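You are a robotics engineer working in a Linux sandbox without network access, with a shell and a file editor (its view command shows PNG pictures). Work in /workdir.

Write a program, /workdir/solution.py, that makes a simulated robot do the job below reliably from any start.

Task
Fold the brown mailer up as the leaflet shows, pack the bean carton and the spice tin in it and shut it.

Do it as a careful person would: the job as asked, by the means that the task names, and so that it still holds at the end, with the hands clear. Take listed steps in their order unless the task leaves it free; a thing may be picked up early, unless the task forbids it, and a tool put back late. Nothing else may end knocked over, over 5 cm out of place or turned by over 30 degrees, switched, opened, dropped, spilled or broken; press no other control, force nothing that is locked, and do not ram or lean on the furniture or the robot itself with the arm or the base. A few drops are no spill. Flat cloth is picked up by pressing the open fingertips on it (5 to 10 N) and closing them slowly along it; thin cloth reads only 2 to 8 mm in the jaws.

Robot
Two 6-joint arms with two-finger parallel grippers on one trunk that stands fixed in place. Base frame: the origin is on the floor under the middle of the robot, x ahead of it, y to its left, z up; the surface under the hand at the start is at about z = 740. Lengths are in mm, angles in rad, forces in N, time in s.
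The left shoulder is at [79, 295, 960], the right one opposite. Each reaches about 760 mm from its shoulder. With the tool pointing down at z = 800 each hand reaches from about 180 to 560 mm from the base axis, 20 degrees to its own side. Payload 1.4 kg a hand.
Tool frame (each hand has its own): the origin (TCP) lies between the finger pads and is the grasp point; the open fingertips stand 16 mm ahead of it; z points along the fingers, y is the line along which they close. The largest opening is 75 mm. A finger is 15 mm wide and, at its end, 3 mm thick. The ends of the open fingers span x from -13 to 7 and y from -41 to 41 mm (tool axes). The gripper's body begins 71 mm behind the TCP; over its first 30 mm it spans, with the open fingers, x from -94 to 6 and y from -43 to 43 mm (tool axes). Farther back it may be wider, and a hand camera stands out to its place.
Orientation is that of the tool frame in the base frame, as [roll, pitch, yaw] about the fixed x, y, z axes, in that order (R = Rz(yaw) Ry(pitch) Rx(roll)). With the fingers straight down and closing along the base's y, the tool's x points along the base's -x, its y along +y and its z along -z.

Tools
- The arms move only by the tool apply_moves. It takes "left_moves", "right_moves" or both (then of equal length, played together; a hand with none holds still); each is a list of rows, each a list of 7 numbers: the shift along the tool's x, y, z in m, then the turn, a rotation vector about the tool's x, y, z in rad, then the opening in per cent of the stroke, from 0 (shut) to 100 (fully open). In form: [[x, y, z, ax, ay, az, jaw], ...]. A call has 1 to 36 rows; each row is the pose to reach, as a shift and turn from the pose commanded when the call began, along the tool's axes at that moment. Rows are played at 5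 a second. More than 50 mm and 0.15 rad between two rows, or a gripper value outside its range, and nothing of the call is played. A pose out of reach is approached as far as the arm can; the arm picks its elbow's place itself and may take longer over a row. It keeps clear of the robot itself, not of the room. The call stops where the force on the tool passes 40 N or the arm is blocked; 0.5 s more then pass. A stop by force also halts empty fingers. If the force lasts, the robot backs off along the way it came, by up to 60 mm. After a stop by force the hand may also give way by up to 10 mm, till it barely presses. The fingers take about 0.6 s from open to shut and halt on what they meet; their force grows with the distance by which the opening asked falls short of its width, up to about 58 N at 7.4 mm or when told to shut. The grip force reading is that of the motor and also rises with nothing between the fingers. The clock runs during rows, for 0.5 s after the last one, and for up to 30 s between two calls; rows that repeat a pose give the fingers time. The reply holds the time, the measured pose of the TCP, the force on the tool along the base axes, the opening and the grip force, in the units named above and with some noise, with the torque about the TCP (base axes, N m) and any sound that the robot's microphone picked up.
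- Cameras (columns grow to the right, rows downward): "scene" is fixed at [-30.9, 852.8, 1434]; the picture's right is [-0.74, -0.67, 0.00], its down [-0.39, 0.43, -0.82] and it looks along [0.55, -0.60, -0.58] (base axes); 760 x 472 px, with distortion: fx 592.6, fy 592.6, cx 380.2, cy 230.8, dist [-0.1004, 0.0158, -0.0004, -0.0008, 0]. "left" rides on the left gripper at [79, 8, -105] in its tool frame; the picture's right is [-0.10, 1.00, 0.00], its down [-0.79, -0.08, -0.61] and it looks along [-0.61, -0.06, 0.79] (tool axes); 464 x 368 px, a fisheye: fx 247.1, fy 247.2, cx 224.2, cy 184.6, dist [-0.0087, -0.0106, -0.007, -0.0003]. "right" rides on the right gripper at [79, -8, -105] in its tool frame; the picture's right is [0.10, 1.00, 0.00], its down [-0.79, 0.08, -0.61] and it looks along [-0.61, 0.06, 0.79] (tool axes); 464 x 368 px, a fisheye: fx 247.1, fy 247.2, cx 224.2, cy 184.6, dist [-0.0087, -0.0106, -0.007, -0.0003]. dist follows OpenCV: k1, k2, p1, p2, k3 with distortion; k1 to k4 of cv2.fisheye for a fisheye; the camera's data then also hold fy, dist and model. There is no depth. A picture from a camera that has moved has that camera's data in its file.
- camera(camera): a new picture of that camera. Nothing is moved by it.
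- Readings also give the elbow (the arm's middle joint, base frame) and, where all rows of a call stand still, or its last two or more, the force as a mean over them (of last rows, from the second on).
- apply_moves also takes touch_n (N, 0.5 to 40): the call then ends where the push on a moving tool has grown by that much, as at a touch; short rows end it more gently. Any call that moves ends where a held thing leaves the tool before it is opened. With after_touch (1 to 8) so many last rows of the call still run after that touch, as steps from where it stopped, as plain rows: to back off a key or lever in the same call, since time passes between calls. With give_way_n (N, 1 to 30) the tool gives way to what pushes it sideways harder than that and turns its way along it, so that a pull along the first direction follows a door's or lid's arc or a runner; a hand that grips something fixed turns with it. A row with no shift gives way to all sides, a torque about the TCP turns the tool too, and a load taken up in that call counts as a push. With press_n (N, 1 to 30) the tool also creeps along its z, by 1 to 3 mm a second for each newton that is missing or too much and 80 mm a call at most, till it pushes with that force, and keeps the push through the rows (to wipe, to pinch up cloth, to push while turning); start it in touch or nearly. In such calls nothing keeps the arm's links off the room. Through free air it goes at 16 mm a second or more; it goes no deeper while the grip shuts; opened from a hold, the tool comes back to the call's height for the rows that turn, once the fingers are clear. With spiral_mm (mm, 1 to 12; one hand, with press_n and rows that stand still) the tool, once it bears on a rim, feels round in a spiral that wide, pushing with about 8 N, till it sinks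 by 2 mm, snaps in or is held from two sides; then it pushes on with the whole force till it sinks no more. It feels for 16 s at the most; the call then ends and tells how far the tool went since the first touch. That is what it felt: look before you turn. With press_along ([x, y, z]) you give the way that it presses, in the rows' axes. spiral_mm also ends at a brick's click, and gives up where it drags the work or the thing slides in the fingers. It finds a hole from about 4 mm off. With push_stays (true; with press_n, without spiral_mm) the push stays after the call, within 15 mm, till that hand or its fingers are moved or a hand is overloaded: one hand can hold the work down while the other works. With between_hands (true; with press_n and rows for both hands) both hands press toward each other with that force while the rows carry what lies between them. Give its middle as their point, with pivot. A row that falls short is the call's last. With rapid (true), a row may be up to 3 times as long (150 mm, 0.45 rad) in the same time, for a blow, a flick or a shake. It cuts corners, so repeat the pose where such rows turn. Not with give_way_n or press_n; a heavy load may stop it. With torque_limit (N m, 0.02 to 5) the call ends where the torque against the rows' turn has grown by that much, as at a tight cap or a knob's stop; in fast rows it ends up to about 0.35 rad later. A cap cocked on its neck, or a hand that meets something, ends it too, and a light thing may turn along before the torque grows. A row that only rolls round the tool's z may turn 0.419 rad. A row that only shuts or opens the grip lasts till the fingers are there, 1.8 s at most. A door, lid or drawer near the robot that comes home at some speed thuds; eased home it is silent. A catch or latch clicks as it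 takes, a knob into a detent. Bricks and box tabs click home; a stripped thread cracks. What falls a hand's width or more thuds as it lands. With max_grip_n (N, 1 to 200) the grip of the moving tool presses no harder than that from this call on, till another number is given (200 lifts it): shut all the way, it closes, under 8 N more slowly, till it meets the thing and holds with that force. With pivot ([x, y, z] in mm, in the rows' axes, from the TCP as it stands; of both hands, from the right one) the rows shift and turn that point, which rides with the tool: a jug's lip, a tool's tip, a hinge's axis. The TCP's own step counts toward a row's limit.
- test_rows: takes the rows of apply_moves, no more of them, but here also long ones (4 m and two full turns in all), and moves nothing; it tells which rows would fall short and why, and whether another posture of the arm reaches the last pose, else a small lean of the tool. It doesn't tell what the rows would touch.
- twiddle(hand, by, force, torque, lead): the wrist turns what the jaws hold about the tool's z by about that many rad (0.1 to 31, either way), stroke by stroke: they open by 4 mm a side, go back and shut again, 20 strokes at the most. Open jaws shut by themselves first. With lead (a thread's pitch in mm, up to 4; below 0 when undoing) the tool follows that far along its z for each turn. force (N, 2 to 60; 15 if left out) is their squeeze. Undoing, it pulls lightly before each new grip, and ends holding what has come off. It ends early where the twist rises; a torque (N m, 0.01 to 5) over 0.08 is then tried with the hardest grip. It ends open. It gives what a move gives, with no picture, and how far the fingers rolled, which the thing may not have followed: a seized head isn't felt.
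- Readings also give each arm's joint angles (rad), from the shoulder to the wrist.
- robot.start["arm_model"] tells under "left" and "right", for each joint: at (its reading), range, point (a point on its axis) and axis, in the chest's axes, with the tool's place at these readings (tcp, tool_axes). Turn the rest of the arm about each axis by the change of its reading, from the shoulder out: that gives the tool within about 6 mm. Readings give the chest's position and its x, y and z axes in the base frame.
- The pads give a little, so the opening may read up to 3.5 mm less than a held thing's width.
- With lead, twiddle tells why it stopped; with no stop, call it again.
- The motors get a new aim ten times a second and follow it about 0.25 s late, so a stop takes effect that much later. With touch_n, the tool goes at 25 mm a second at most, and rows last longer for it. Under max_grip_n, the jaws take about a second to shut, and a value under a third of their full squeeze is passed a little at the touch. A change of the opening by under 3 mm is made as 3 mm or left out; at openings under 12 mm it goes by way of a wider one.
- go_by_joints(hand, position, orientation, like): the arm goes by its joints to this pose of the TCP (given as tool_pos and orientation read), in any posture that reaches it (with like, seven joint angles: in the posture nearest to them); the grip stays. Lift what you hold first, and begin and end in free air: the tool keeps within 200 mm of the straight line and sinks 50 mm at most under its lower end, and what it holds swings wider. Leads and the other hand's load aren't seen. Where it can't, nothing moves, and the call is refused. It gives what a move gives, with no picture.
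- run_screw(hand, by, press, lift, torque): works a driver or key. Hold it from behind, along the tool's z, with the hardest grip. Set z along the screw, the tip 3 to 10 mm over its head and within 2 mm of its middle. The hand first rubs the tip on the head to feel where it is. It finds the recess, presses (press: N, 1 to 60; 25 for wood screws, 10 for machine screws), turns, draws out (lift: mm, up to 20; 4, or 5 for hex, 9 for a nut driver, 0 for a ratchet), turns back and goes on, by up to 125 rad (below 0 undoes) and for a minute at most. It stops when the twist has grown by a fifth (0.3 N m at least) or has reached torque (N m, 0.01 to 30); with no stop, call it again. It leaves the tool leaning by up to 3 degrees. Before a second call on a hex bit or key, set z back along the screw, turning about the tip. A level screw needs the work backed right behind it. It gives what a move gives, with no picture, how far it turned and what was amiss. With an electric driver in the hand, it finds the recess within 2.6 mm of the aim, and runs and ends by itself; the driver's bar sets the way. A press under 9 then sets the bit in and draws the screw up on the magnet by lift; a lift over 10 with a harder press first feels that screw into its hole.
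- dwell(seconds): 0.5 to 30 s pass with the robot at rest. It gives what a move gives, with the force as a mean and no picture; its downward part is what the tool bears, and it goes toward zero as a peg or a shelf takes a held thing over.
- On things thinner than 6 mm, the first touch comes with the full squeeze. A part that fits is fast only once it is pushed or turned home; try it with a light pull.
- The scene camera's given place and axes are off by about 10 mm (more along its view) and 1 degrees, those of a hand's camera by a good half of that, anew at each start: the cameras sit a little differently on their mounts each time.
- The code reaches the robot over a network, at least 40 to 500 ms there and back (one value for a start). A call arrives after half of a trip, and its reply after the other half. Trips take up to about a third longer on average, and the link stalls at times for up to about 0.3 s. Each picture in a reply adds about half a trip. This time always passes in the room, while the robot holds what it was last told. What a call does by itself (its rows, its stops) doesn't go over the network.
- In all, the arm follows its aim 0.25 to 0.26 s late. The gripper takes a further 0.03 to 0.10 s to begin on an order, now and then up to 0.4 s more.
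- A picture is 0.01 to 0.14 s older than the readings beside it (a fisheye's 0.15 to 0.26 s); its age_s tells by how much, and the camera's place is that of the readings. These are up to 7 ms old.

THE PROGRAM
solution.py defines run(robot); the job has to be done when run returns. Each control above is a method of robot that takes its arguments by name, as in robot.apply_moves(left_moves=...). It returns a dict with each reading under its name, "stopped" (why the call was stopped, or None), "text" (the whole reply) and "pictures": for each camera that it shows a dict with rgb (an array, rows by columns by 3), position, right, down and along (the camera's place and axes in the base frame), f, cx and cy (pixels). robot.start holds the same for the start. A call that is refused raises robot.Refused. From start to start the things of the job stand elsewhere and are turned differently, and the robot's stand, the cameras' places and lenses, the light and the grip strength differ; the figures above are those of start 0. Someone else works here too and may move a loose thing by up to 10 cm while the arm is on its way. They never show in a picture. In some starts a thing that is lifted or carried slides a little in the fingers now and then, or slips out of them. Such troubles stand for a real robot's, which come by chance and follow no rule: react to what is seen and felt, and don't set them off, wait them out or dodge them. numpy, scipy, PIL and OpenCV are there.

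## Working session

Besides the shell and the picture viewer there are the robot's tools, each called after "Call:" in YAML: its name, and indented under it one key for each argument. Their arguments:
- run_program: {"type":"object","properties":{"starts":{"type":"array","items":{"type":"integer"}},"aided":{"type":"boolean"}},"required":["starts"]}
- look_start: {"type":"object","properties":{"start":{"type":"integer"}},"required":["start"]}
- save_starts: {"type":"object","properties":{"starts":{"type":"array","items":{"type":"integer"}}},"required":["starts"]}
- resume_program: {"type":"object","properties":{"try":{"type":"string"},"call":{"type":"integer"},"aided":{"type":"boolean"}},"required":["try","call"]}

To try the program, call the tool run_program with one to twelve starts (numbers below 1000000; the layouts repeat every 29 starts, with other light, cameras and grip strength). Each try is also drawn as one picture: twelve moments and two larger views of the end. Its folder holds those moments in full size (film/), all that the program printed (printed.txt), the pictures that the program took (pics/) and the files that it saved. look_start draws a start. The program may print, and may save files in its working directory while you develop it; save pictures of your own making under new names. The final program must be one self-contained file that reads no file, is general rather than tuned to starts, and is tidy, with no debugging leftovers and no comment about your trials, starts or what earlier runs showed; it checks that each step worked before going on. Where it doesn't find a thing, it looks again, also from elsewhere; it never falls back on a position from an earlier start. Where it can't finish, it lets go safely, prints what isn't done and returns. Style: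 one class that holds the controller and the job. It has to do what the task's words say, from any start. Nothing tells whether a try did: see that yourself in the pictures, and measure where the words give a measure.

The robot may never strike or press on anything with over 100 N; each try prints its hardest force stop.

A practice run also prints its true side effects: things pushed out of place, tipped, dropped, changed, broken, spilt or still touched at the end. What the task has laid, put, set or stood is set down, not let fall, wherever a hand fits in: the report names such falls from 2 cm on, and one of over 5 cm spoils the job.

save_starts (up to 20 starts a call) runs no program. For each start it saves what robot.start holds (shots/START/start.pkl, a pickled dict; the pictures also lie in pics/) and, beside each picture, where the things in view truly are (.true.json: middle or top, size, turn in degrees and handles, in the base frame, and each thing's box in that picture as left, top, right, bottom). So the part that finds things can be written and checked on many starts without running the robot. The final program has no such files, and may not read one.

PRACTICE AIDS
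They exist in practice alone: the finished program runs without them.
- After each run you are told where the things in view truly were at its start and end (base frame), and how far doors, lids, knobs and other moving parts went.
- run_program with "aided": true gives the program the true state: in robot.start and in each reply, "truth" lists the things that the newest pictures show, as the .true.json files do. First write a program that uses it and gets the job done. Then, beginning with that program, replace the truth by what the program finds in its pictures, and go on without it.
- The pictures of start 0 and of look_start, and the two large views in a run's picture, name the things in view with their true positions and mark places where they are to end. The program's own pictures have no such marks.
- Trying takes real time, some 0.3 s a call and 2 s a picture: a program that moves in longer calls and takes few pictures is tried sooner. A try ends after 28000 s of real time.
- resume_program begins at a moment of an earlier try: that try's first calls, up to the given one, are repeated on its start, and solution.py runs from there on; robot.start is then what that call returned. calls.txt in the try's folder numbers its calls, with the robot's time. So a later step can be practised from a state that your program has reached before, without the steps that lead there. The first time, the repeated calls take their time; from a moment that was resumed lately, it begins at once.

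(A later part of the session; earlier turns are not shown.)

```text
truly, parts that move: brown mailer left front ear turns from 90 (shut) to 0 (open) degrees: -0 at the start, -62.1 to 151.6 on the way, 89.5 at the end; brown mailer left inner wall turns from 90 (shut) to 0 (open) degrees: 0 at the start, -1.1 to 110 on the way, 91.2 at the end; brown mailer left wall top turns from 90 (shut) to 0 (open) degrees: 0 at the start, 0 to 90.1 on the way, 88.2 at the end; brown mailer right front ear turns from 90 (shut) to 0 (open) degrees: -0 at the start, -62.1 to 157.5 on the way, 89.5 at the end; brown mailer left outer wall turns from 90 (shut) to 0 (open) degrees: 0 at the start, 0 to 90.4 on the way, 89.6 at the end; brown mailer front wall turns from 90 (shut) to 0 (open) degrees: 0 at the start, 0 to 156.4 on the way, 89.2 at the end; brown mailer right outer wall turns from 90 (shut) to 0 (open) degrees: 0 at the start, 0 to 90.4 on the way, 89.6 at the end; brown mailer right wall top turns from 90 (shut) to 0 (open) degrees: 0 at the start, 0 to 99.8 on the way, 89 at the end
[973] end | 429 -4 741 -85 fearL=90 innerL=91 topL=88 fearR=90 outerL=90 front=89 outerR=90 topR=89 innerR=90 bearL=90 bearR=90 back=91 wingR=89 wingL=89 lid=91 tuck=88
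0:57 0:140 0:175 1:210 2:251 3:297 4:339 5:377 6:402 7:437 8:471 9:524 10:583 11:623 12:683 13:708 14:756 15:804 16:830 17:899 18:924

start 211: the program ran to its end; ended at 1594 s after 935 calls; force stops 0; side effects: none; picture: runs/173_start211/film.png
truly, at the start (base frame, mm): brown mailer middle [312.0, -36.0, 741.0], turned -122.0 degrees; bean carton middle [300.0, 313.0, 751.0], turned 116.0 degrees; brown mailer inside top [315.0, -38.0, 743.0], turned -122.0 degrees; spice tin middle [247.0, -379.0, 749.0], turned -42.0 degrees; brown mailer left front ear middle [300.0, 122.0, 741.0], turned to -0.0 degrees (shut 90.0, open 0.0); brown mailer right back ear middle [323.0, -194.0, 741.0], turned to 0.0 degrees (shut 90.0, open 0.0); brown mailer left outer wall middle [385.0, 80.0, 741.0], turned to 0.0 degrees (shut 90.0, open 0.0); brown mailer right lid wing middle [410.0, -237.0, 741.0], turned to 0.0 degrees (shut 90.0, open 0.0); brown mailer left wall top middle [405.0, 112.0, 741.0], turned to 0.0 degrees (shut 90.0, open 0.0); brown mailer back wall middle [393.0, -87.0, 741.0], turned to -0.0 degrees (shut 90.0, open 0.0); brown mailer left inner wall middle [425.0, 143.0, 741.0], turned to 0.0 degrees (shut 90.0, open 0.0); brown mailer right outer wall middle [238.0, -153.0, 741.0], turned to 0.0 degrees (shut 90.0, open 0.0); brown mailer front wall middle [231.0, 14.0, 741.0], turned to 0.0 degrees (shut 90.0, open 0.0); brown mailer lid middle [472.0, -137.0, 741.0], turned to -0.0 degrees (shut 90.0, open 0.0); brown mailer right wall top middle [218.0, -184.0, 741.0], turned to 0.0 degrees (shut 90.0, open 0.0); brown mailer right inner wall middle [199.0, -215.0, 741.0], turned to 0.0 degrees (shut 90.0, open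 0.0)
truly, at the end (base frame, mm): brown mailer right wall top middle [443.0, -106.0, 810.0], turned to 90.3 degrees (shut 90.0, open 0.0); brown mailer right lid wing middle [443.0, -98.0, 782.0], turned to 89.1 degrees (shut 90.0, open 0.0); brown mailer right outer wall middle [443.0, -109.0, 776.0], turned to 89.6 degrees (shut 90.0, open 0.0); brown mailer right inner wall middle [443.0, -102.0, 776.0], turned to 89.1 degrees (shut 90.0, open 0.0); brown mailer left wall top middle [429.0, 94.0, 810.0], turned to 88.1 degrees (shut 90.0, open 0.0); brown mailer lid middle [436.0, -6.0, 807.0], turned to 91.1 degrees (shut 90.0, open 0.0); brown mailer left outer wall middle [428.0, 97.0, 776.0], turned to 89.6 degrees (shut 90.0, open 0.0); brown mailer front wall middle [374.0, -10.0, 775.0], turned to 89.3 degrees (shut 90.0, open 0.0); brown mailer left inner wall middle [429.0, 90.0, 776.0], turned to 91.3 degrees (shut 90.0, open 0.0); brown mailer left lid wing middle [430.0, 86.0, 782.0], turned to 89.1 degrees (shut 90.0, open 0.0); leaflet middle [725.0, 257.0, 873.0], turned -88.0 degrees
truly, parts that move: brown mailer left front ear turns from 90 (shut) to 0 (open) degrees: -0 at the start, -64.3 to 151.2 on the way, 89.5 at the end; brown mailer right back ear turns from 90 (shut) to 0 (open) degrees: 0 at the start, -23.1 to 164.3 on the way, 89.6 at the end; brown mailer left outer wall turns from 90 (shut) to 0 (open) degrees: 0 at the start, 0 to 90.4 on the way, 89.6 at the end; brown mailer right lid wing turns from 90 (shut) to 0 (open) degrees: 0 at the start, 0 to 160.1 on the way, 89.1 at the end; brown mailer left wall top turns from 90 (shut) to 0 (open) degrees: 0 at the start, 0 to 90.1 on the way, 88.1 at the end; brown mailer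 back wall turns from 90 (shut) to 0 (open) degrees: -0 at the start, -0 to 147 on the way, 91.1 at the end; brown mailer left inner wall turns from 90 (shut) to 0 (open) degrees: 0 at the start, 0 to 111.5 on the way, 91.3 at the end; brown mailer right outer wall turns from 90 (shut) to 0 (open) degrees: 0 at the start, 0 to 90.4 on the way, 89.6 at the end
[935] end | 436 -6 741 -86 fearL=90 bearR=90 outerL=90 wingR=89 topL=88 back=91 innerL=91 outerR=90 front=89 lid=91 topR=90 innerR=89 bearL=90 tuck=88 fearR=90 wingL=89
0:57 0:141 1:177 2:216 3:261 4:303 5:341 6:366 7:400 8:435 9:489 10:550 11:589 12:648 13:673 14:720 15:767 16:793 17:861 18:886

start 190: the program ran to its end; ended at 1814 s after 997 calls; force stops 1, the hardest at 40 N; side effects: none; picture: runs/173_start190/film.png
truly, at the start (base frame, mm): brown mailer middle [414.0, 1.0, 741.0], turned 154.0 degrees; bean carton middle [580.0, 313.0, 751.0], turned -134.0 degrees; brown mailer inside top [413.0, -3.0, 743.0], turned 154.0 degrees; spice tin middle [401.0, -489.0, 749.0], turned 80.0 degrees; brown mailer tuck flap middle [290.0, -250.0, 741.0], turned to -0.0 degrees (shut 90.0, open 0.0); brown mailer left lid wing middle [435.0, -222.0, 741.0], turned to 0.0 degrees (shut 90.0, open 0.0); brown mailer right front ear middle [342.0, 142.0, 741.0], turned to -0.0 degrees (shut 90.0, open 0.0); brown mailer lid middle [330.0, -169.0, 741.0], turned to -0.0 degrees (shut 90.0, open 0.0)
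truly, at the end (base frame, mm): brown mailer right wall top middle [439.0, -106.0, 810.0], turned to 89.8 degrees (shut 90.0, open 0.0); brown mailer right lid wing middle [438.0, -98.0, 782.0], turned to 89.1 degrees (shut 90.0, open 0.0); brown mailer lid middle [425.0, -6.0, 807.0], turned to 91.1 degrees (shut 90.0, open 0.0); brown mailer right outer wall middle [439.0, -109.0, 776.0], turned to 89.6 degrees (shut 90.0, open 0.0); brown mailer right inner wall middle [438.0, -102.0, 776.0], turned to 89.6 degrees (shut 90.0, open 0.0); brown mailer left wall top middle [411.0, 93.0, 810.0], turned to 88.2 degrees (shut 90.0, open 0.0); brown mailer front wall middle [364.0, -15.0, 775.0], turned to 89.2 degrees (shut 90.0, open 0.0); brown mailer tuck flap middle [367.0, -15.0, 774.0], turned to 88.5 degrees (shut 90.0, open 0.0); brown mailer left outer wall middle [411.0, 96.0, 776.0], turned to 89.6 degrees (shut 90.0, open 0.0); brown mailer left inner wall middle [412.0, 89.0, 776.0], turned to 91.2 degrees (shut 90.0, open 0.0); brown mailer left lid wing middle [413.0, 85.0, 782.0], turned to 89.1 degrees (shut 90.0, open 0.0)
truly, parts that move: brown mailer tuck flap turns from 90 (shut) to 0 (open) degrees: -0 at the start, -1.4 to 126.2 on the way, 88.5 at the end; brown mailer left lid wing turns from 90 (shut) to 0 (open) degrees: 0 at the start, 0 to 172 on the way, 89.1 at the end; brown mailer right front ear turns from 90 (shut) to 0 (open) degrees: -0 at the start, -62.9 to 149.4 on the way, 89.5 at the end; brown mailer lid turns from 90 (shut) to 0 (open) degrees: -0 at the start, -30.3 to 91.1 on the way, 91.1 at the end; brown mailer right lid wing turns from 90 (shut) to 0 (open) degrees: 0 at the start, 0 to 159.8 on the way, 89.1 at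 the end; brown mailer back wall turns from 90 (shut) to 0 (open) degrees: -0 at the start, -0 to 149.6 on the way, 91.1 at the end; brown mailer left back ear turns from 90 (shut) to 0 (open) degrees: 0 at the start, -30 to 163.6 on the way, 89.6 at the end; brown mailer right back ear turns from 90 (shut) to 0 (open) degrees: 0 at the start, -30 to 166.7 on the way, 89.6 at the end
Trouble: stopped in row 3 (left hand): the force on the tool passed its limit at 40 N (the readings are from after the stop); the commanded pose is now the measured one
[997] end | 425 -6 741 -82 tuck=88 wingL=89 fearR=90 lid=91 wingR=89 back=91 bearL=90 bearR=90 outerL=90 topL=88 innerL=91 outerR=90 innerR=90 topR=90 front=89 fearL=90
0:57 1:137 2:177 3:222 4:264 5:302 6:327 5:362 6:387 7:418 8:453 9:507 10:568 11:608 11:656 12:707 13:732 14:779 15:828 16:854 17:923 18:948

start 191: the program ran to its end; ended at 2077 s after 1123 calls; force stops 0; side effects: none; picture: runs/173_start191/film.png
truly, at the start (base frame, mm): brown mailer middle [471.0, -203.0, 741.0], turned -112.0 degrees; bean carton middle [567.0, 212.0, 751.0], turned -148.0 degrees; brown mailer inside top [475.0, -204.0, 743.0], turned -112.0 degrees; spice tin middle [514.0, -451.0, 749.0], turned 66.0 degrees; brown mailer right inner wall middle [392.0, -399.0, 741.0], turned to 0.0 degrees (shut 90.0, open 0.0); brown mailer right wall top middle [406.0, -365.0, 741.0], turned to 0.0 degrees (shut 90.0, open 0.0); brown mailer right outer wall middle [420.0, -330.0, 741.0], turned to 0.0 degrees (shut 90.0, open 0.0); brown mailer right front ear middle [336.0, -285.0, 741.0], turned to -0.0 degrees (shut 90.0, open 0.0); brown mailer right back ear middle [511.0, -356.0, 741.0], turned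 to 0.0 degrees (shut 90.0, open 0.0); brown mailer right lid wing middle [603.0, -383.0, 741.0], turned to 0.0 degrees (shut 90.0, open 0.0)
truly, at the end (base frame, mm): brown mailer right wall top middle [426.0, -102.0, 810.0], turned to 90.0 degrees (shut 90.0, open 0.0); brown mailer right lid wing middle [426.0, -94.0, 782.0], turned to 89.1 degrees (shut 90.0, open 0.0); brown mailer left wall top middle [406.0, 97.0, 810.0], turned to 88.6 degrees (shut 90.0, open 0.0); brown mailer right outer wall middle [426.0, -105.0, 776.0], turned to 89.6 degrees (shut 90.0, open 0.0); brown mailer right inner wall middle [425.0, -98.0, 776.0], turned to 89.4 degrees (shut 90.0, open 0.0); brown mailer lid middle [416.0, -2.0, 807.0], turned to 91.1 degrees (shut 90.0, open 0.0); brown mailer left outer wall middle [406.0, 101.0, 776.0], turned to 89.6 degrees (shut 90.0, open 0.0); brown mailer left inner wall middle [406.0, 94.0, 776.0], turned to 90.8 degrees (shut 90.0, open 0.0); brown mailer left lid wing middle [407.0, 90.0, 782.0], turned to 89.1 degrees (shut 90.0, open 0.0); brown mailer front wall middle [354.0, -8.0, 775.0], turned to 89.3 degrees (shut 90.0, open 0.0); brown mailer tuck flap middle [357.0, -8.0, 774.0], turned to 88.5 degrees (shut 90.0, open 0.0)
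truly, parts that move: brown mailer right inner wall turns from 90 (shut) to 0 (open) degrees: 0 at the start, -1.3 to 107.7 on the way, 89.4 at the end; brown mailer right wall top turns from 90 (shut) to 0 (open) degrees: 0 at the start, 0 to 99.7 on the way, 90 at the end; brown mailer right outer wall turns from 90 (shut) to 0 (open) degrees: 0 at the start, 0 to 90.4 on the way, 89.6 at the end; brown mailer right front ear turns from 90 (shut) to 0 (open) degrees: -0 at the start, -59 to 159 on the way, 89.5 at the end; brown mailer right back ear turns from 90 (shut) to 0 (open) degrees: 0 at the start, -17.9 to 159.7 on the way, 89.6 at the end; brown mailer right lid wing turns from 90 (shut) to 0 (open) degrees: 0 at the start, -0.2 to 164.3 on the way, 89.1 at the end; brown mailer front wall turns from 90 (shut) to 0 (open) degrees: 0 at the start, 0 to 155.5 on the way, 89.3 at the end; brown mailer back wall turns from 90 (shut) to 0 (open) degrees: -0 at the start, -0 to 144.8 on the way, 91.1 at the end
Trouble: the spice tin has slipped from the fingers
[1123] end | 416 -2 741 -84 innerR=89 topR=90 outerR=90 fearR=90 bearR=90 wingR=89 front=89 back=91 fearL=90 outerL=90 lid=91 bearL=90 innerL=91 topL=89 wingL=89 tuck=88
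0:57 0:98 0:196 0:230 1:265 1:303 1:343 2:383 3:427 4:470 5:510 6:535 7:569 8:604 9:658 10:743 11:779 12:836 13:861 14:906 15:953 16:979 17:1048 18:1073

start 192: the program ran to its end; ended at 1733 s after 938 calls; force stops 0; side effects: none; picture: runs/173_start192/film.png
truly, at the start (base frame, mm): brown mailer middle [374.0, 34.0, 741.0], turned -62.0 degrees; bean carton middle [528.0, 326.0, 751.0], turned 5.0 degrees; brown mailer inside top [378.0, 36.0, 743.0], turned -62.0 degrees; spice tin middle [381.0, -238.0, 749.0], turned 91.0 degrees; brown mailer right front ear middle [351.0, -122.0, 741.0], turned to -0.0 degrees (shut 90.0, open 0.0); brown mailer front wall middle [290.0, -10.0, 741.0], turned to 0.0 degrees (shut 90.0, open 0.0); brown mailer right outer wall middle [439.0, -87.0, 741.0], turned to 0.0 degrees (shut 90.0, open 0.0); brown mailer right wall top middle [457.0, -120.0, 741.0], turned to 0.0 degrees (shut 90.0, open 0.0); brown mailer right inner wall middle [474.0, -152.0, 741.0], turned to 0.0 degrees (shut 90.0, open 0.0); brown mailer right back ear middle [517.0, -34.0, 741.0], turned to 0.0 degrees (shut 90.0, open 0.0); brown mailer left front ear middle [231.0, 103.0, 741.0], turned to -0.0 degrees (shut 90.0, open 0.0); brown mailer back wall middle [459.0, 79.0, 741.0], turned to -0.0 degrees (shut 90.0, open 0.0); brown mailer left outer wall middle [310.0, 156.0, 741.0], turned to 0.0 degrees (shut 90.0, open 0.0); brown mailer left wall top middle [292.0, 189.0, 741.0], turned to 0.0 degrees (shut 90.0, open 0.0); brown mailer left back ear middle [398.0, 191.0, 741.0], turned to 0.0 degrees (shut 90.0, open 0.0); brown mailer right lid wing middle [597.0, 20.0, 741.0], turned to 0.0 degrees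 (shut 90.0, open 0.0)
truly, at the end (base frame, mm): brown mailer right wall top middle [444.0, -102.0, 809.0], turned to 90.7 degrees (shut 90.0, open 0.0); brown mailer right lid wing middle [444.0, -95.0, 782.0], turned to 89.1 degrees (shut 90.0, open 0.0); brown mailer left wall top middle [423.0, 97.0, 810.0], turned to 86.9 degrees (shut 90.0, open 0.0); brown mailer right outer wall middle [445.0, -106.0, 776.0], turned to 89.6 degrees (shut 90.0, open 0.0); brown mailer right inner wall middle [444.0, -99.0, 776.0], turned to 88.7 degrees (shut 90.0, open 0.0); brown mailer lid middle [434.0, -3.0, 807.0], turned to 91.1 degrees (shut 90.0, open 0.0); brown mailer left outer wall middle [423.0, 100.0, 776.0], turned to 89.6 degrees (shut 90.0, open 0.0); brown mailer left inner wall middle [424.0, 93.0, 776.0], turned to 92.5 degrees (shut 90.0, open 0.0); brown mailer front wall middle [372.0, -9.0, 775.0], turned to 89.2 degrees (shut 90.0, open 0.0); brown mailer left lid wing middle [425.0, 89.0, 782.0], turned to 89.2 degrees (shut 90.0, open 0.0); brown mailer back wall middle [494.0, 4.0, 776.0], turned to 91.1 degrees (shut 90.0, open 0.0); leaflet middle [747.0, 383.0, 873.0], turned -76.0 degrees
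truly, parts that move: brown mailer right front ear turns from 90 (shut) to 0 (open) degrees: -0 at the start, -62.6 to 149.9 on the way, 89.5 at the end; brown mailer front wall turns from 90 (shut) to 0 (open) degrees: 0 at the start, 0 to 156.7 on the way, 89.2 at the end; brown mailer right outer wall turns from 90 (shut) to 0 (open) degrees: 0 at the start, 0 to 90.4 on the way, 89.6 at the end; brown mailer right wall top turns from 90 (shut) to 0 (open) degrees: 0 at the start, 0 to 99.5 on the way, 90.7 at the end; brown mailer right inner wall turns from 90 (shut) to 0 (open) degrees: 0 at the start, -1.1 to 99.2 on the way, 88.7 at the end; brown mailer right back ear turns from 90 (shut) to 0 (open) degrees: 0 at the start, -27.2 to 158.4 on the way, 89.6 at the end; brown mailer left front ear turns from 90 (shut) to 0 (open) degrees: -0 at the start, -62.6 to 149.7 on the way, 89.5 at the end; brown mailer back wall turns from 90 (shut) to 0 (open) degrees: -0 at the start, -0 to 148.2 on the way, 91.1 at the end
[938] end | 434 -3 741 -84 fearR=90 front=89 outerR=90 topR=91 innerR=89 bearR=90 fearL=90 back=91 outerL=90 topL=87 bearL=90 wingR=89 innerL=92 wingL=89 lid=91 tuck=88
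0:57 0:138 1:175 2:214 3:261 4:303 5:340 6:365 7:400 8:435 9:488 10:549 11:587 12:647 13:672 14:718 15:768 16:794 17:863 18:888

start 193: the program ran to its end; ended at 1839 s after 1032 calls; force stops 0; side effects: none; picture: runs/173_start193/film.png
truly, at the start (base frame, mm): brown mailer middle [393.0, -105.0, 741.0], turned -118.0 degrees; bean carton middle [343.0, 267.0, 751.0], turned 53.0 degrees; brown mailer inside top [397.0, -106.0, 743.0], turned -118.0 degrees; spice tin middle [424.0, -406.0, 749.0], turned 105.0 degrees; brown mailer left front ear middle [368.0, 52.0, 741.0], turned to -0.0 degrees (shut 90.0, open 0.0); brown mailer front wall middle [308.0, -61.0, 741.0], turned to 0.0 degrees (shut 90.0, open 0.0); brown mailer left outer wall middle [456.0, 17.0, 741.0], turned to 0.0 degrees (shut 90.0, open 0.0); brown mailer left wall top middle [474.0, 50.0, 741.0], turned to 0.0 degrees (shut 90.0, open 0.0); brown mailer left inner wall middle [491.0, 83.0, 741.0], turned to 0.0 degrees (shut 90.0, open 0.0); brown mailer right front ear middle [251.0, -174.0, 741.0], turned to -0.0 degrees (shut 90.0, open 0.0); brown mailer left back ear middle [535.0, -35.0, 741.0], turned to 0.0 degrees (shut 90.0, open 0.0); brown mailer right outer wall middle [329.0, -227.0, 741.0], turned to 0.0 degrees (shut 90.0, open 0.0); brown mailer back wall middle [478.0, -149.0, 741.0], turned to -0.0 degrees (shut 90.0, open 0.0); brown mailer right inner wall middle [295.0, -292.0, 741.0], turned to 0.0 degrees (shut 90.0, open 0.0); brown mailer right wall top middle [312.0, -260.0, 741.0], turned to 0.0 degrees (shut 90.0, open 0.0); brown mailer right back ear middle [418.0, -261.0, 741.0], turned to 0.0 degrees (shut 90.0,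 open 0.0)
truly, at the end (base frame, mm): brown mailer right wall top middle [449.0, -113.0, 810.0], turned to 90.2 degrees (shut 90.0, open 0.0); brown mailer right lid wing middle [449.0, -105.0, 782.0], turned to 89.1 degrees (shut 90.0, open 0.0); brown mailer right outer wall middle [450.0, -116.0, 776.0], turned to 89.6 degrees (shut 90.0, open 0.0); brown mailer right inner wall middle [449.0, -109.0, 776.0], turned to 89.2 degrees (shut 90.0, open 0.0); brown mailer lid middle [441.0, -13.0, 807.0], turned to 91.1 degrees (shut 90.0, open 0.0); brown mailer front wall middle [379.0, -19.0, 775.0], turned to 89.2 degrees (shut 90.0, open 0.0); brown mailer left wall top middle [432.0, 87.0, 810.0], turned to 88.2 degrees (shut 90.0, open 0.0); brown mailer left outer wall middle [432.0, 90.0, 776.0], turned to 89.6 degrees (shut 90.0, open 0.0); brown mailer left inner wall middle [432.0, 83.0, 776.0], turned to 91.2 degrees (shut 90.0, open 0.0); brown mailer left lid wing middle [433.0, 79.0, 782.0], turned to 89.1 degrees (shut 90.0, open 0.0); leaflet middle [708.0, 287.0, 873.0], turned -86.0 degrees
truly, parts that move: brown mailer left front ear turns from 90 (shut) to 0 (open) degrees: -0 at the start, -57.1 to 149.9 on the way, 89.5 at the end; brown mailer front wall turns from 90 (shut) to 0 (open) degrees: 0 at the start, 0 to 155 on the way, 89.2 at the end; brown mailer left outer wall turns from 90 (shut) to 0 (open) degrees: 0 at the start, 0 to 90.5 on the way, 89.6 at the end; brown mailer left wall top turns from 90 (shut) to 0 (open) degrees: 0 at the start, 0 to 89.8 on the way, 88.2 at the end; brown mailer left inner wall turns from 90 (shut) to 0 (open) degrees: 0 at the start, 0 to 112 on the way, 91.2 at the end; brown mailer right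 front ear turns from 90 (shut) to 0 (open) degrees: -0 at the start, -57.1 to 147.7 on the way, 89.5 at the end; brown mailer left back ear turns from 90 (shut) to 0 (open) degrees: 0 at the start, -23.8 to 161.7 on the way, 89.6 at the end; brown mailer right outer wall turns from 90 (shut) to 0 (open) degrees: 0 at the start, 0 to 90.4 on the way, 89.6 at the end
Trouble: the bean carton has slipped from the fingers
[1032] end | 441 -13 741 -85 fearL=90 front=89 outerL=90 topL=88 innerL=91 fearR=90 bearL=90 outerR=90 back=91 innerR=89 topR=90 bearR=90 wingR=89 lid=91 tuck=88 wingL=89
0:57 0:137 1:174 2:215 3:261 4:303 5:341 6:366 7:402 8:437 9:491 10:574 10:612 11:652 13:711 14:758 14:798 15:864 16:890 17:958 18:983

start 194: the program ran to its end; ended at 1572 s after 912 calls; force stops 0; side effects: none; picture: runs/173_start194/film.png
truly, at the start (base frame, mm): brown mailer middle [465.0, -16.0, 741.0], turned -25.0 degrees; bean carton middle [475.0, 370.0, 751.0], turned -39.0 degrees; brown mailer inside top [467.0, -13.0, 743.0], turned -25.0 degrees; spice tin middle [486.0, -364.0, 749.0], turned -173.0 degrees; brown mailer left front ear middle [310.0, -46.0, 741.0], turned to -0.0 degrees (shut 90.0, open 0.0); brown mailer front wall middle [424.0, -102.0, 741.0], turned to 0.0 degrees (shut 90.0, open 0.0); brown mailer left outer wall middle [341.0, 43.0, 741.0], turned to -0.0 degrees (shut 90.0, open 0.0); brown mailer left inner wall middle [274.0, 75.0, 741.0], turned to -0.0 degrees (shut 90.0, open 0.0); brown mailer left wall top middle [308.0, 59.0, 741.0], turned to -0.0 degrees (shut 90.0, open 0.0); brown mailer left back ear middle [391.0, 124.0, 741.0], turned to 0.0 degrees (shut 90.0, open 0.0); brown mailer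 left lid wing middle [441.0, 206.0, 741.0], turned to 0.0 degrees (shut 90.0, open 0.0); brown mailer right front ear middle [540.0, -156.0, 741.0], turned to -0.0 degrees (shut 90.0, open 0.0); brown mailer back wall middle [507.0, 70.0, 741.0], turned to -0.0 degrees (shut 90.0, open 0.0); brown mailer right outer wall middle [590.0, -75.0, 741.0], turned to 0.0 degrees (shut 90.0, open 0.0); brown mailer lid middle [547.0, 155.0, 741.0], turned to -0.0 degrees (shut 90.0, open 0.0); brown mailer right wall top middle [623.0, -91.0, 741.0], turned to 0.0 degrees (shut 90.0, open 0.0)
truly, at the end (base frame, mm): brown mailer right wall top middle [426.0, -106.0, 809.0], turned to 90.9 degrees (shut 90.0, open 0.0); brown mailer right lid wing middle [426.0, -98.0, 782.0], turned to 89.1 degrees (shut 90.0, open 0.0); brown mailer right outer wall middle [427.0, -109.0, 776.0], turned to 89.6 degrees (shut 90.0, open 0.0); brown mailer right inner wall middle [426.0, -102.0, 776.0], turned to 88.5 degrees (shut 90.0, open 0.0); brown mailer lid middle [419.0, -6.0, 807.0], turned to 91.1 degrees (shut 90.0, open 0.0); brown mailer left wall top middle [410.0, 94.0, 810.0], turned to 88.4 degrees (shut 90.0, open 0.0); brown mailer front wall middle [357.0, -11.0, 775.0], turned to 89.2 degrees (shut 90.0, open 0.0); brown mailer tuck flap middle [360.0, -11.0, 774.0], turned to 88.5 degrees (shut 90.0, open 0.0); brown mailer left outer wall middle [410.0, 97.0, 776.0], turned to 89.6 degrees (shut 90.0, open 0.0); brown mailer left inner wall middle [410.0, 90.0, 776.0], turned to 91.0 degrees (shut 90.0, open 0.0); brown mailer left lid wing middle [412.0, 86.0, 782.0], turned to 89.1 degrees (shut 90.0, open 0.0)
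truly, parts that move: brown mailer left front ear turns from 90 (shut) to 0 (open) degrees: -0 at the start, -68.1 to 154 on the way, 89.5 at the end; brown mailer front wall turns from 90 (shut) to 0 (open) degrees: 0 at the start, 0 to 158.3 on the way, 89.2 at the end; brown mailer left outer wall turns from 90 (shut) to 0 (open) degrees: -0 at the start, -0 to 90.5 on the way, 89.6 at the end; brown mailer left inner wall turns from 90 (shut) to 0 (open) degrees: -0 at the start, -1.1 to 110.3 on the way, 91 at the end; brown mailer left wall top turns from 90 (shut) to 0 (open) degrees: -0 at the start, -0.1 to 90.7 on the way, 88.4 at the end; brown mailer left back ear turns from 90 (shut) to 0 (open) degrees: 0 at the start, -28.9 to 163.6 on the way, 89.6 at the end; brown mailer left lid wing turns from 90 (shut) to 0 (open) degrees: 0 at the start, 0 to 172 on the way, 89.1 at the end; brown mailer right front ear turns from 90 (shut) to 0 (open) degrees: -0 at the start, -68.1 to 158.7 on the way, 89.5 at the end
[912] end | 418 -6 741 -85 fearL=90 front=89 outerL=90 innerL=91 topL=88 bearL=90 wingL=89 fearR=90 back=91 outerR=90 lid=91 topR=91 tuck=88 bearR=90 wingR=89 innerR=88
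0:57 1:138 2:177 3:223 4:265 5:303 6:328 7:363 8:398 9:451 10:524 11:563 12:621 13:646 14:693 15:743 16:769 17:838 18:863

start 195: the program ran to its end; ended at 1721 s after 988 calls; force stops 0; side effects: none; picture: runs/173_start195/film.png
truly, at the start (base frame, mm): brown mailer middle [308.0, -117.0, 741.0], turned -77.0 degrees; bean carton middle [401.0, 372.0, 751.0], turned 126.0 degrees; brown mailer inside top [312.0, -116.0, 743.0], turned -77.0 degrees; spice tin middle [344.0, -510.0, 749.0], turned 125.0 degrees; brown mailer right outer wall middle [339.0, -251.0, 741.0], turned to 0.0 degrees (shut 90.0, open 0.0); brown mailer right wall top middle [347.0, -288.0, 741.0], turned to 0.0 degrees (shut 90.0, open 0.0); brown mailer right front ear middle [245.0, -263.0, 741.0], turned to -0.0 degrees (shut 90.0, open 0.0); brown mailer right inner wall middle [356.0, -323.0, 741.0], turned to 0.0 degrees (shut 90.0, open 0.0); brown mailer right back ear middle [429.0, -220.0, 741.0], turned to 0.0 degrees (shut 90.0, open 0.0); brown mailer front wall middle [215.0, -138.0, 741.0], turned to 0.0 degrees (shut 90.0, open 0.0); brown mailer back wall middle [402.0, -96.0, 741.0], turned to -0.0 degrees (shut 90.0, open 0.0); brown mailer right lid wing middle [520.0, -189.0, 741.0], turned to 0.0 degrees (shut 90.0, open 0.0); brown mailer lid middle [493.0, -75.0, 741.0], turned to -0.0 degrees (shut 90.0, open 0.0); brown mailer left outer wall middle [278.0, 17.0, 741.0], turned to 0.0 degrees (shut 90.0, open 0.0); brown mailer left front ear middle [188.0, -14.0, 741.0], turned to -0.0 degrees (shut 90.0, open 0.0); brown mailer left back ear middle [372.0, 28.0, 741.0], turned to 0.0 degrees (shut 90.0, open 0.0)
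truly, at the end (base frame, mm): brown mailer right wall top middle [436.0, -104.0, 810.0], turned to 87.8 degrees (shut 90.0, open 0.0); brown mailer right lid wing middle [437.0, -96.0, 782.0], turned to 89.1 degrees (shut 90.0, open 0.0); brown mailer right outer wall middle [437.0, -108.0, 776.0], turned to 89.6 degrees (shut 90.0, open 0.0); brown mailer right inner wall middle [436.0, -100.0, 776.0], turned to 91.6 degrees (shut 90.0, open 0.0); brown mailer left wall top middle [423.0, 96.0, 810.0], turned to 86.7 degrees (shut 90.0, open 0.0); brown mailer lid middle [430.0, -4.0, 807.0], turned to 91.1 degrees (shut 90.0, open 0.0); brown mailer left outer wall middle [423.0, 99.0, 776.0], turned to 89.6 degrees (shut 90.0, open 0.0); brown mailer front wall middle [368.0, -8.0, 775.0], turned to 89.2 degrees (shut 90.0, open 0.0); brown mailer left inner wall middle [424.0, 92.0, 776.0], turned to 92.7 degrees (shut 90.0, open 0.0); brown mailer left lid wing middle [425.0, 88.0, 782.0], turned to 89.2 degrees (shut 90.0, open 0.0); leaflet middle [660.0, 287.0, 873.0], turned -72.0 degrees
truly, parts that move: brown mailer right outer wall turns from 90 (shut) to 0 (open) degrees: 0 at the start, 0 to 90.4 on the way, 89.6 at the end; brown mailer right wall top turns from 90 (shut) to 0 (open) degrees: 0 at the start, -0.2 to 98.4 on the way, 87.8 at the end; brown mailer right front ear turns from 90 (shut) to 0 (open) degrees: -0 at the start, -53.9 to 147 on the way, 89.5 at the end; brown mailer right inner wall turns from 90 (shut) to 0 (open) degrees: 0 at the start, -1.6 to 108.9 on the way, 91.6 at the end; brown mailer right back ear turns from 90 (shut) to 0 (open) degrees: 0 at the start, -26.8 to 170.8 on the way, 89.6 at the end; brown mailer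 front wall turns from 90 (shut) to 0 (open) degrees: 0 at the start, 0 to 154.1 on the way, 89.2 at the end; brown mailer back wall turns from 90 (shut) to 0 (open) degrees: -0 at the start, -0 to 148.3 on the way, 91.1 at the end; brown mailer right lid wing turns from 90 (shut) to 0 (open) degrees: 0 at the start, 0 to 161.7 on the way, 89.1 at the end
[988] end | 430 -4 741 -86 outerR=90 topR=88 fearR=90 innerR=92 bearR=90 front=89 back=91 wingR=89 lid=91 outerL=90 fearL=90 bearL=90 innerL=93 topL=87 wingL=89 tuck=88
0:57 0:138 0:176 1:210 2:250 3:296 4:337 5:375 6:400 7:435 8:470 9:524 10:588 11:627 12:699 13:724 14:770 15:818 16:844 17:913 18:938

start 196: the program ran to its end; ended at 1766 s after 921 calls; force stops 0; side effects: none; picture: runs/173_start196/film.png
truly, at the start (base frame, mm): brown mailer middle [417.0, -1.0, 741.0], turned -166.0 degrees; bean carton middle [450.0, 395.0, 751.0], turned -178.0 degrees; brown mailer inside top [418.0, -5.0, 743.0], turned -166.0 degrees; spice tin middle [286.0, -352.0, 749.0], turned 18.0 degrees; brown mailer right back ear middle [316.0, -123.0, 741.0], turned to 0.0 degrees (shut 90.0, open 0.0); brown mailer right outer wall middle [284.0, -34.0, 741.0], turned to 0.0 degrees (shut 90.0, open 0.0); brown mailer right wall top middle [247.0, -43.0, 741.0], turned to 0.0 degrees (shut 90.0, open 0.0); brown mailer right lid wing middle [348.0, -213.0, 741.0], turned to 0.0 degrees (shut 90.0, open 0.0); brown mailer back wall middle [440.0, -94.0, 741.0], turned to -0.0 degrees (shut 90.0, open 0.0); brown mailer right inner wall middle [212.0, -51.0, 741.0], turned to 0.0 degrees (shut 90.0, open 0.0); brown mailer right front ear middle [271.0, 60.0, 741.0], turned to -0.0 degrees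 (shut 90.0, open 0.0); brown mailer front wall middle [395.0, 92.0, 741.0], turned to 0.0 degrees (shut 90.0, open 0.0); brown mailer lid middle [462.0, -185.0, 741.0], turned to -0.0 degrees (shut 90.0, open 0.0); brown mailer left front ear middle [519.0, 121.0, 741.0], turned to -0.0 degrees (shut 90.0, open 0.0); brown mailer tuck flap middle [484.0, -273.0, 741.0], turned to -0.0 degrees (shut 90.0, open 0.0); brown mailer left back ear middle [563.0, -62.0, 741.0], turned to 0.0 degrees (shut 90.0, open 0.0)
truly, at the end (base frame, mm): brown mailer right wall top middle [438.0, -102.0, 809.0], turned to 91.6 degrees (shut 90.0, open 0.0); brown mailer right lid wing middle [438.0, -94.0, 782.0], turned to 89.1 degrees (shut 90.0, open 0.0); brown mailer right outer wall middle [439.0, -105.0, 776.0], turned to 89.6 degrees (shut 90.0, open 0.0); brown mailer right inner wall middle [438.0, -98.0, 776.0], turned to 87.8 degrees (shut 90.0, open 0.0); brown mailer left wall top middle [422.0, 98.0, 810.0], turned to 88.6 degrees (shut 90.0, open 0.0); brown mailer lid middle [430.0, -2.0, 807.0], turned to 91.1 degrees (shut 90.0, open 0.0); brown mailer left outer wall middle [422.0, 101.0, 776.0], turned to 89.6 degrees (shut 90.0, open 0.0); brown mailer front wall middle [369.0, -7.0, 775.0], turned to 89.2 degrees (shut 90.0, open 0.0); brown mailer tuck flap middle [372.0, -7.0, 774.0], turned to 88.5 degrees (shut 90.0, open 0.0); brown mailer left inner wall middle [423.0, 94.0, 776.0], turned to 90.8 degrees (shut 90.0, open 0.0); brown mailer left lid wing middle [424.0, 90.0, 782.0], turned to 89.1 degrees (shut 90.0, open 0.0); leaflet middle [686.0, 334.0, 873.0], turned -89.0 degrees
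truly, parts that move: brown mailer right back ear turns from 90 (shut) to 0 (open) degrees: 0 at the start, -28.9 to 163.4 on the way, 89.6 at the end; brown mailer right outer wall turns from 90 (shut) to 0 (open) degrees: 0 at the start, 0 to 90.4 on the way, 89.6 at the end; brown mailer right wall top turns from 90 (shut) to 0 (open) degrees: 0 at the start, -0.2 to 99.8 on the way, 91.6 at the end; brown mailer right lid wing turns from 90 (shut) to 0 (open) degrees: 0 at the start, 0 to 158.6 on the way, 89.1 at the end; brown mailer back wall turns from 90 (shut) to 0 (open) degrees: -0 at the start, -0 to 149.1 on the way, 91.1 at the end; brown mailer right inner wall turns from 90 (shut) to 0 (open) degrees: 0 at the start, -1.1 to 99.3 on the way, 87.8 at the end; brown mailer right front ear turns from 90 (shut) to 0 (open) degrees: -0 at the start, -66.9 to 147.7 on the way, 89.5 at the end; brown mailer front wall turns from 90 (shut) to 0 (open) degrees: 0 at the start, 0 to 158 on the way, 89.2 at the end
[921] end | 430 -2 741 -85 bearR=90 outerR=90 topR=92 wingR=89 back=91 innerR=88 fearR=90 front=89 lid=91 fearL=90 tuck=88 bearL=90 outerL=90 wingL=89 topL=89 innerL=91
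0:57 1:139 2:179 3:224 4:266 5:304 6:329 7:364 8:399 9:451 10:531 11:569 12:630 13:655 14:703 15:752 16:778 17:847 18:872

start 197: the program ran to its end; ended at 1641 s after 939 calls; force stops 0; side effects: none; picture: runs/173_start197/film.png
truly, at the start (base frame, mm): brown mailer middle [366.0, -16.0, 741.0], turned -141.0 degrees; bean carton middle [372.0, 425.0, 751.0], turned 151.0 degrees; brown mailer inside top [369.0, -19.0, 743.0], turned -141.0 degrees; spice tin middle [383.0, -421.0, 749.0], turned -23.0 degrees; brown mailer right lid wing middle [396.0, -237.0, 741.0], turned to 0.0 degrees (shut 90.0, open 0.0); brown mailer right back ear middle [327.0, -170.0, 741.0], turned to 0.0 degrees (shut 90.0, open 0.0); brown mailer tuck flap middle [544.0, -232.0, 741.0], turned to -0.0 degrees (shut 90.0, open 0.0); sprouter lid middle [415.0, -917.0, 759.0], turned -90.0 degrees; brown mailer left front ear middle [405.0, 138.0, 741.0], turned to -0.0 degrees (shut 90.0, open 0.0); brown mailer right inner wall middle [203.0, -150.0, 741.0], turned to 0.0 degrees (shut 90.0, open 0.0)
truly, at the end (base frame, mm): brown mailer right wall top middle [434.0, -106.0, 809.0], turned to 90.7 degrees (shut 90.0, open 0.0); brown mailer right lid wing middle [435.0, -98.0, 782.0], turned to 89.1 degrees (shut 90.0, open 0.0); brown mailer right outer wall middle [435.0, -109.0, 776.0], turned to 89.6 degrees (shut 90.0, open 0.0); brown mailer right inner wall middle [434.0, -102.0, 776.0], turned to 88.7 degrees (shut 90.0, open 0.0); brown mailer lid middle [427.0, -6.0, 807.0], turned to 91.1 degrees (shut 90.0, open 0.0); brown mailer left wall top middle [420.0, 94.0, 810.0], turned to 88.0 degrees (shut 90.0, open 0.0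); brown mailer front wall middle [365.0, -10.0, 775.0], turned to 89.2 degrees (shut 90.0, open 0.0); brown mailer tuck flap middle [368.0, -10.0, 774.0], turned to 88.5 degrees (shut 90.0, open 0.0); brown mailer left outer wall middle [419.0, 98.0, 776.0], turned to 89.6 degrees (shut 90.0, open 0.0); brown mailer left inner wall middle [420.0, 90.0, 776.0], turned to 91.3 degrees (shut 90.0, open 0.0); brown mailer left lid wing middle [421.0, 86.0, 782.0], turned to 89.2 degrees (shut 90.0, open 0.0)
truly, parts that move: brown mailer right lid wing turns from 90 (shut) to 0 (open) degrees: 0 at the start, 0 to 160.9 on the way, 89.1 at the end; brown mailer right back ear turns from 90 (shut) to 0 (open) degrees: 0 at the start, -22.5 to 163.8 on the way, 89.6 at the end; brown mailer tuck flap turns from 90 (shut) to 0 (open) degrees: -0 at the start, -1.4 to 125.8 on the way, 88.5 at the end; brown mailer left front ear turns from 90 (shut) to 0 (open) degrees: -0 at the start, -63.7 to 150.9 on the way, 89.5 at the end; brown mailer right inner wall turns from 90 (shut) to 0 (open) degrees: 0 at the start, -1.2 to 99.9 on the way, 88.7 at the end; brown mailer right wall top turns from 90 (shut) to 0 (open) degrees: 0 at the start, 0 to 99.8 on the way, 90.7 at the end; brown mailer right outer wall turns from 90 (shut) to 0 (open) degrees: 0 at the start, 0 to 90.4 on the way, 89.6 at the end; brown mailer lid turns from 90 (shut) to 0 (open) degrees: -0 at the start, -28.4 to 91.1 on the way, 91.1 at the end
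[939] end | 427 -6 741 -86 wingR=89 bearR=90 tuck=88 fearL=90 innerR=89 topR=91 outerR=90 lid=91 back=91 fearR=90 wingL=89 bearL=90 front=89 topL=88 innerL=91 outerL=90
0:57 0:137 1:171 2:211 3:257 4:299 5:337 6:362 7:397 8:432 9:487 10:551 11:590 12:649 13:674 14:721 15:770 16:796 17:865 18:890
```

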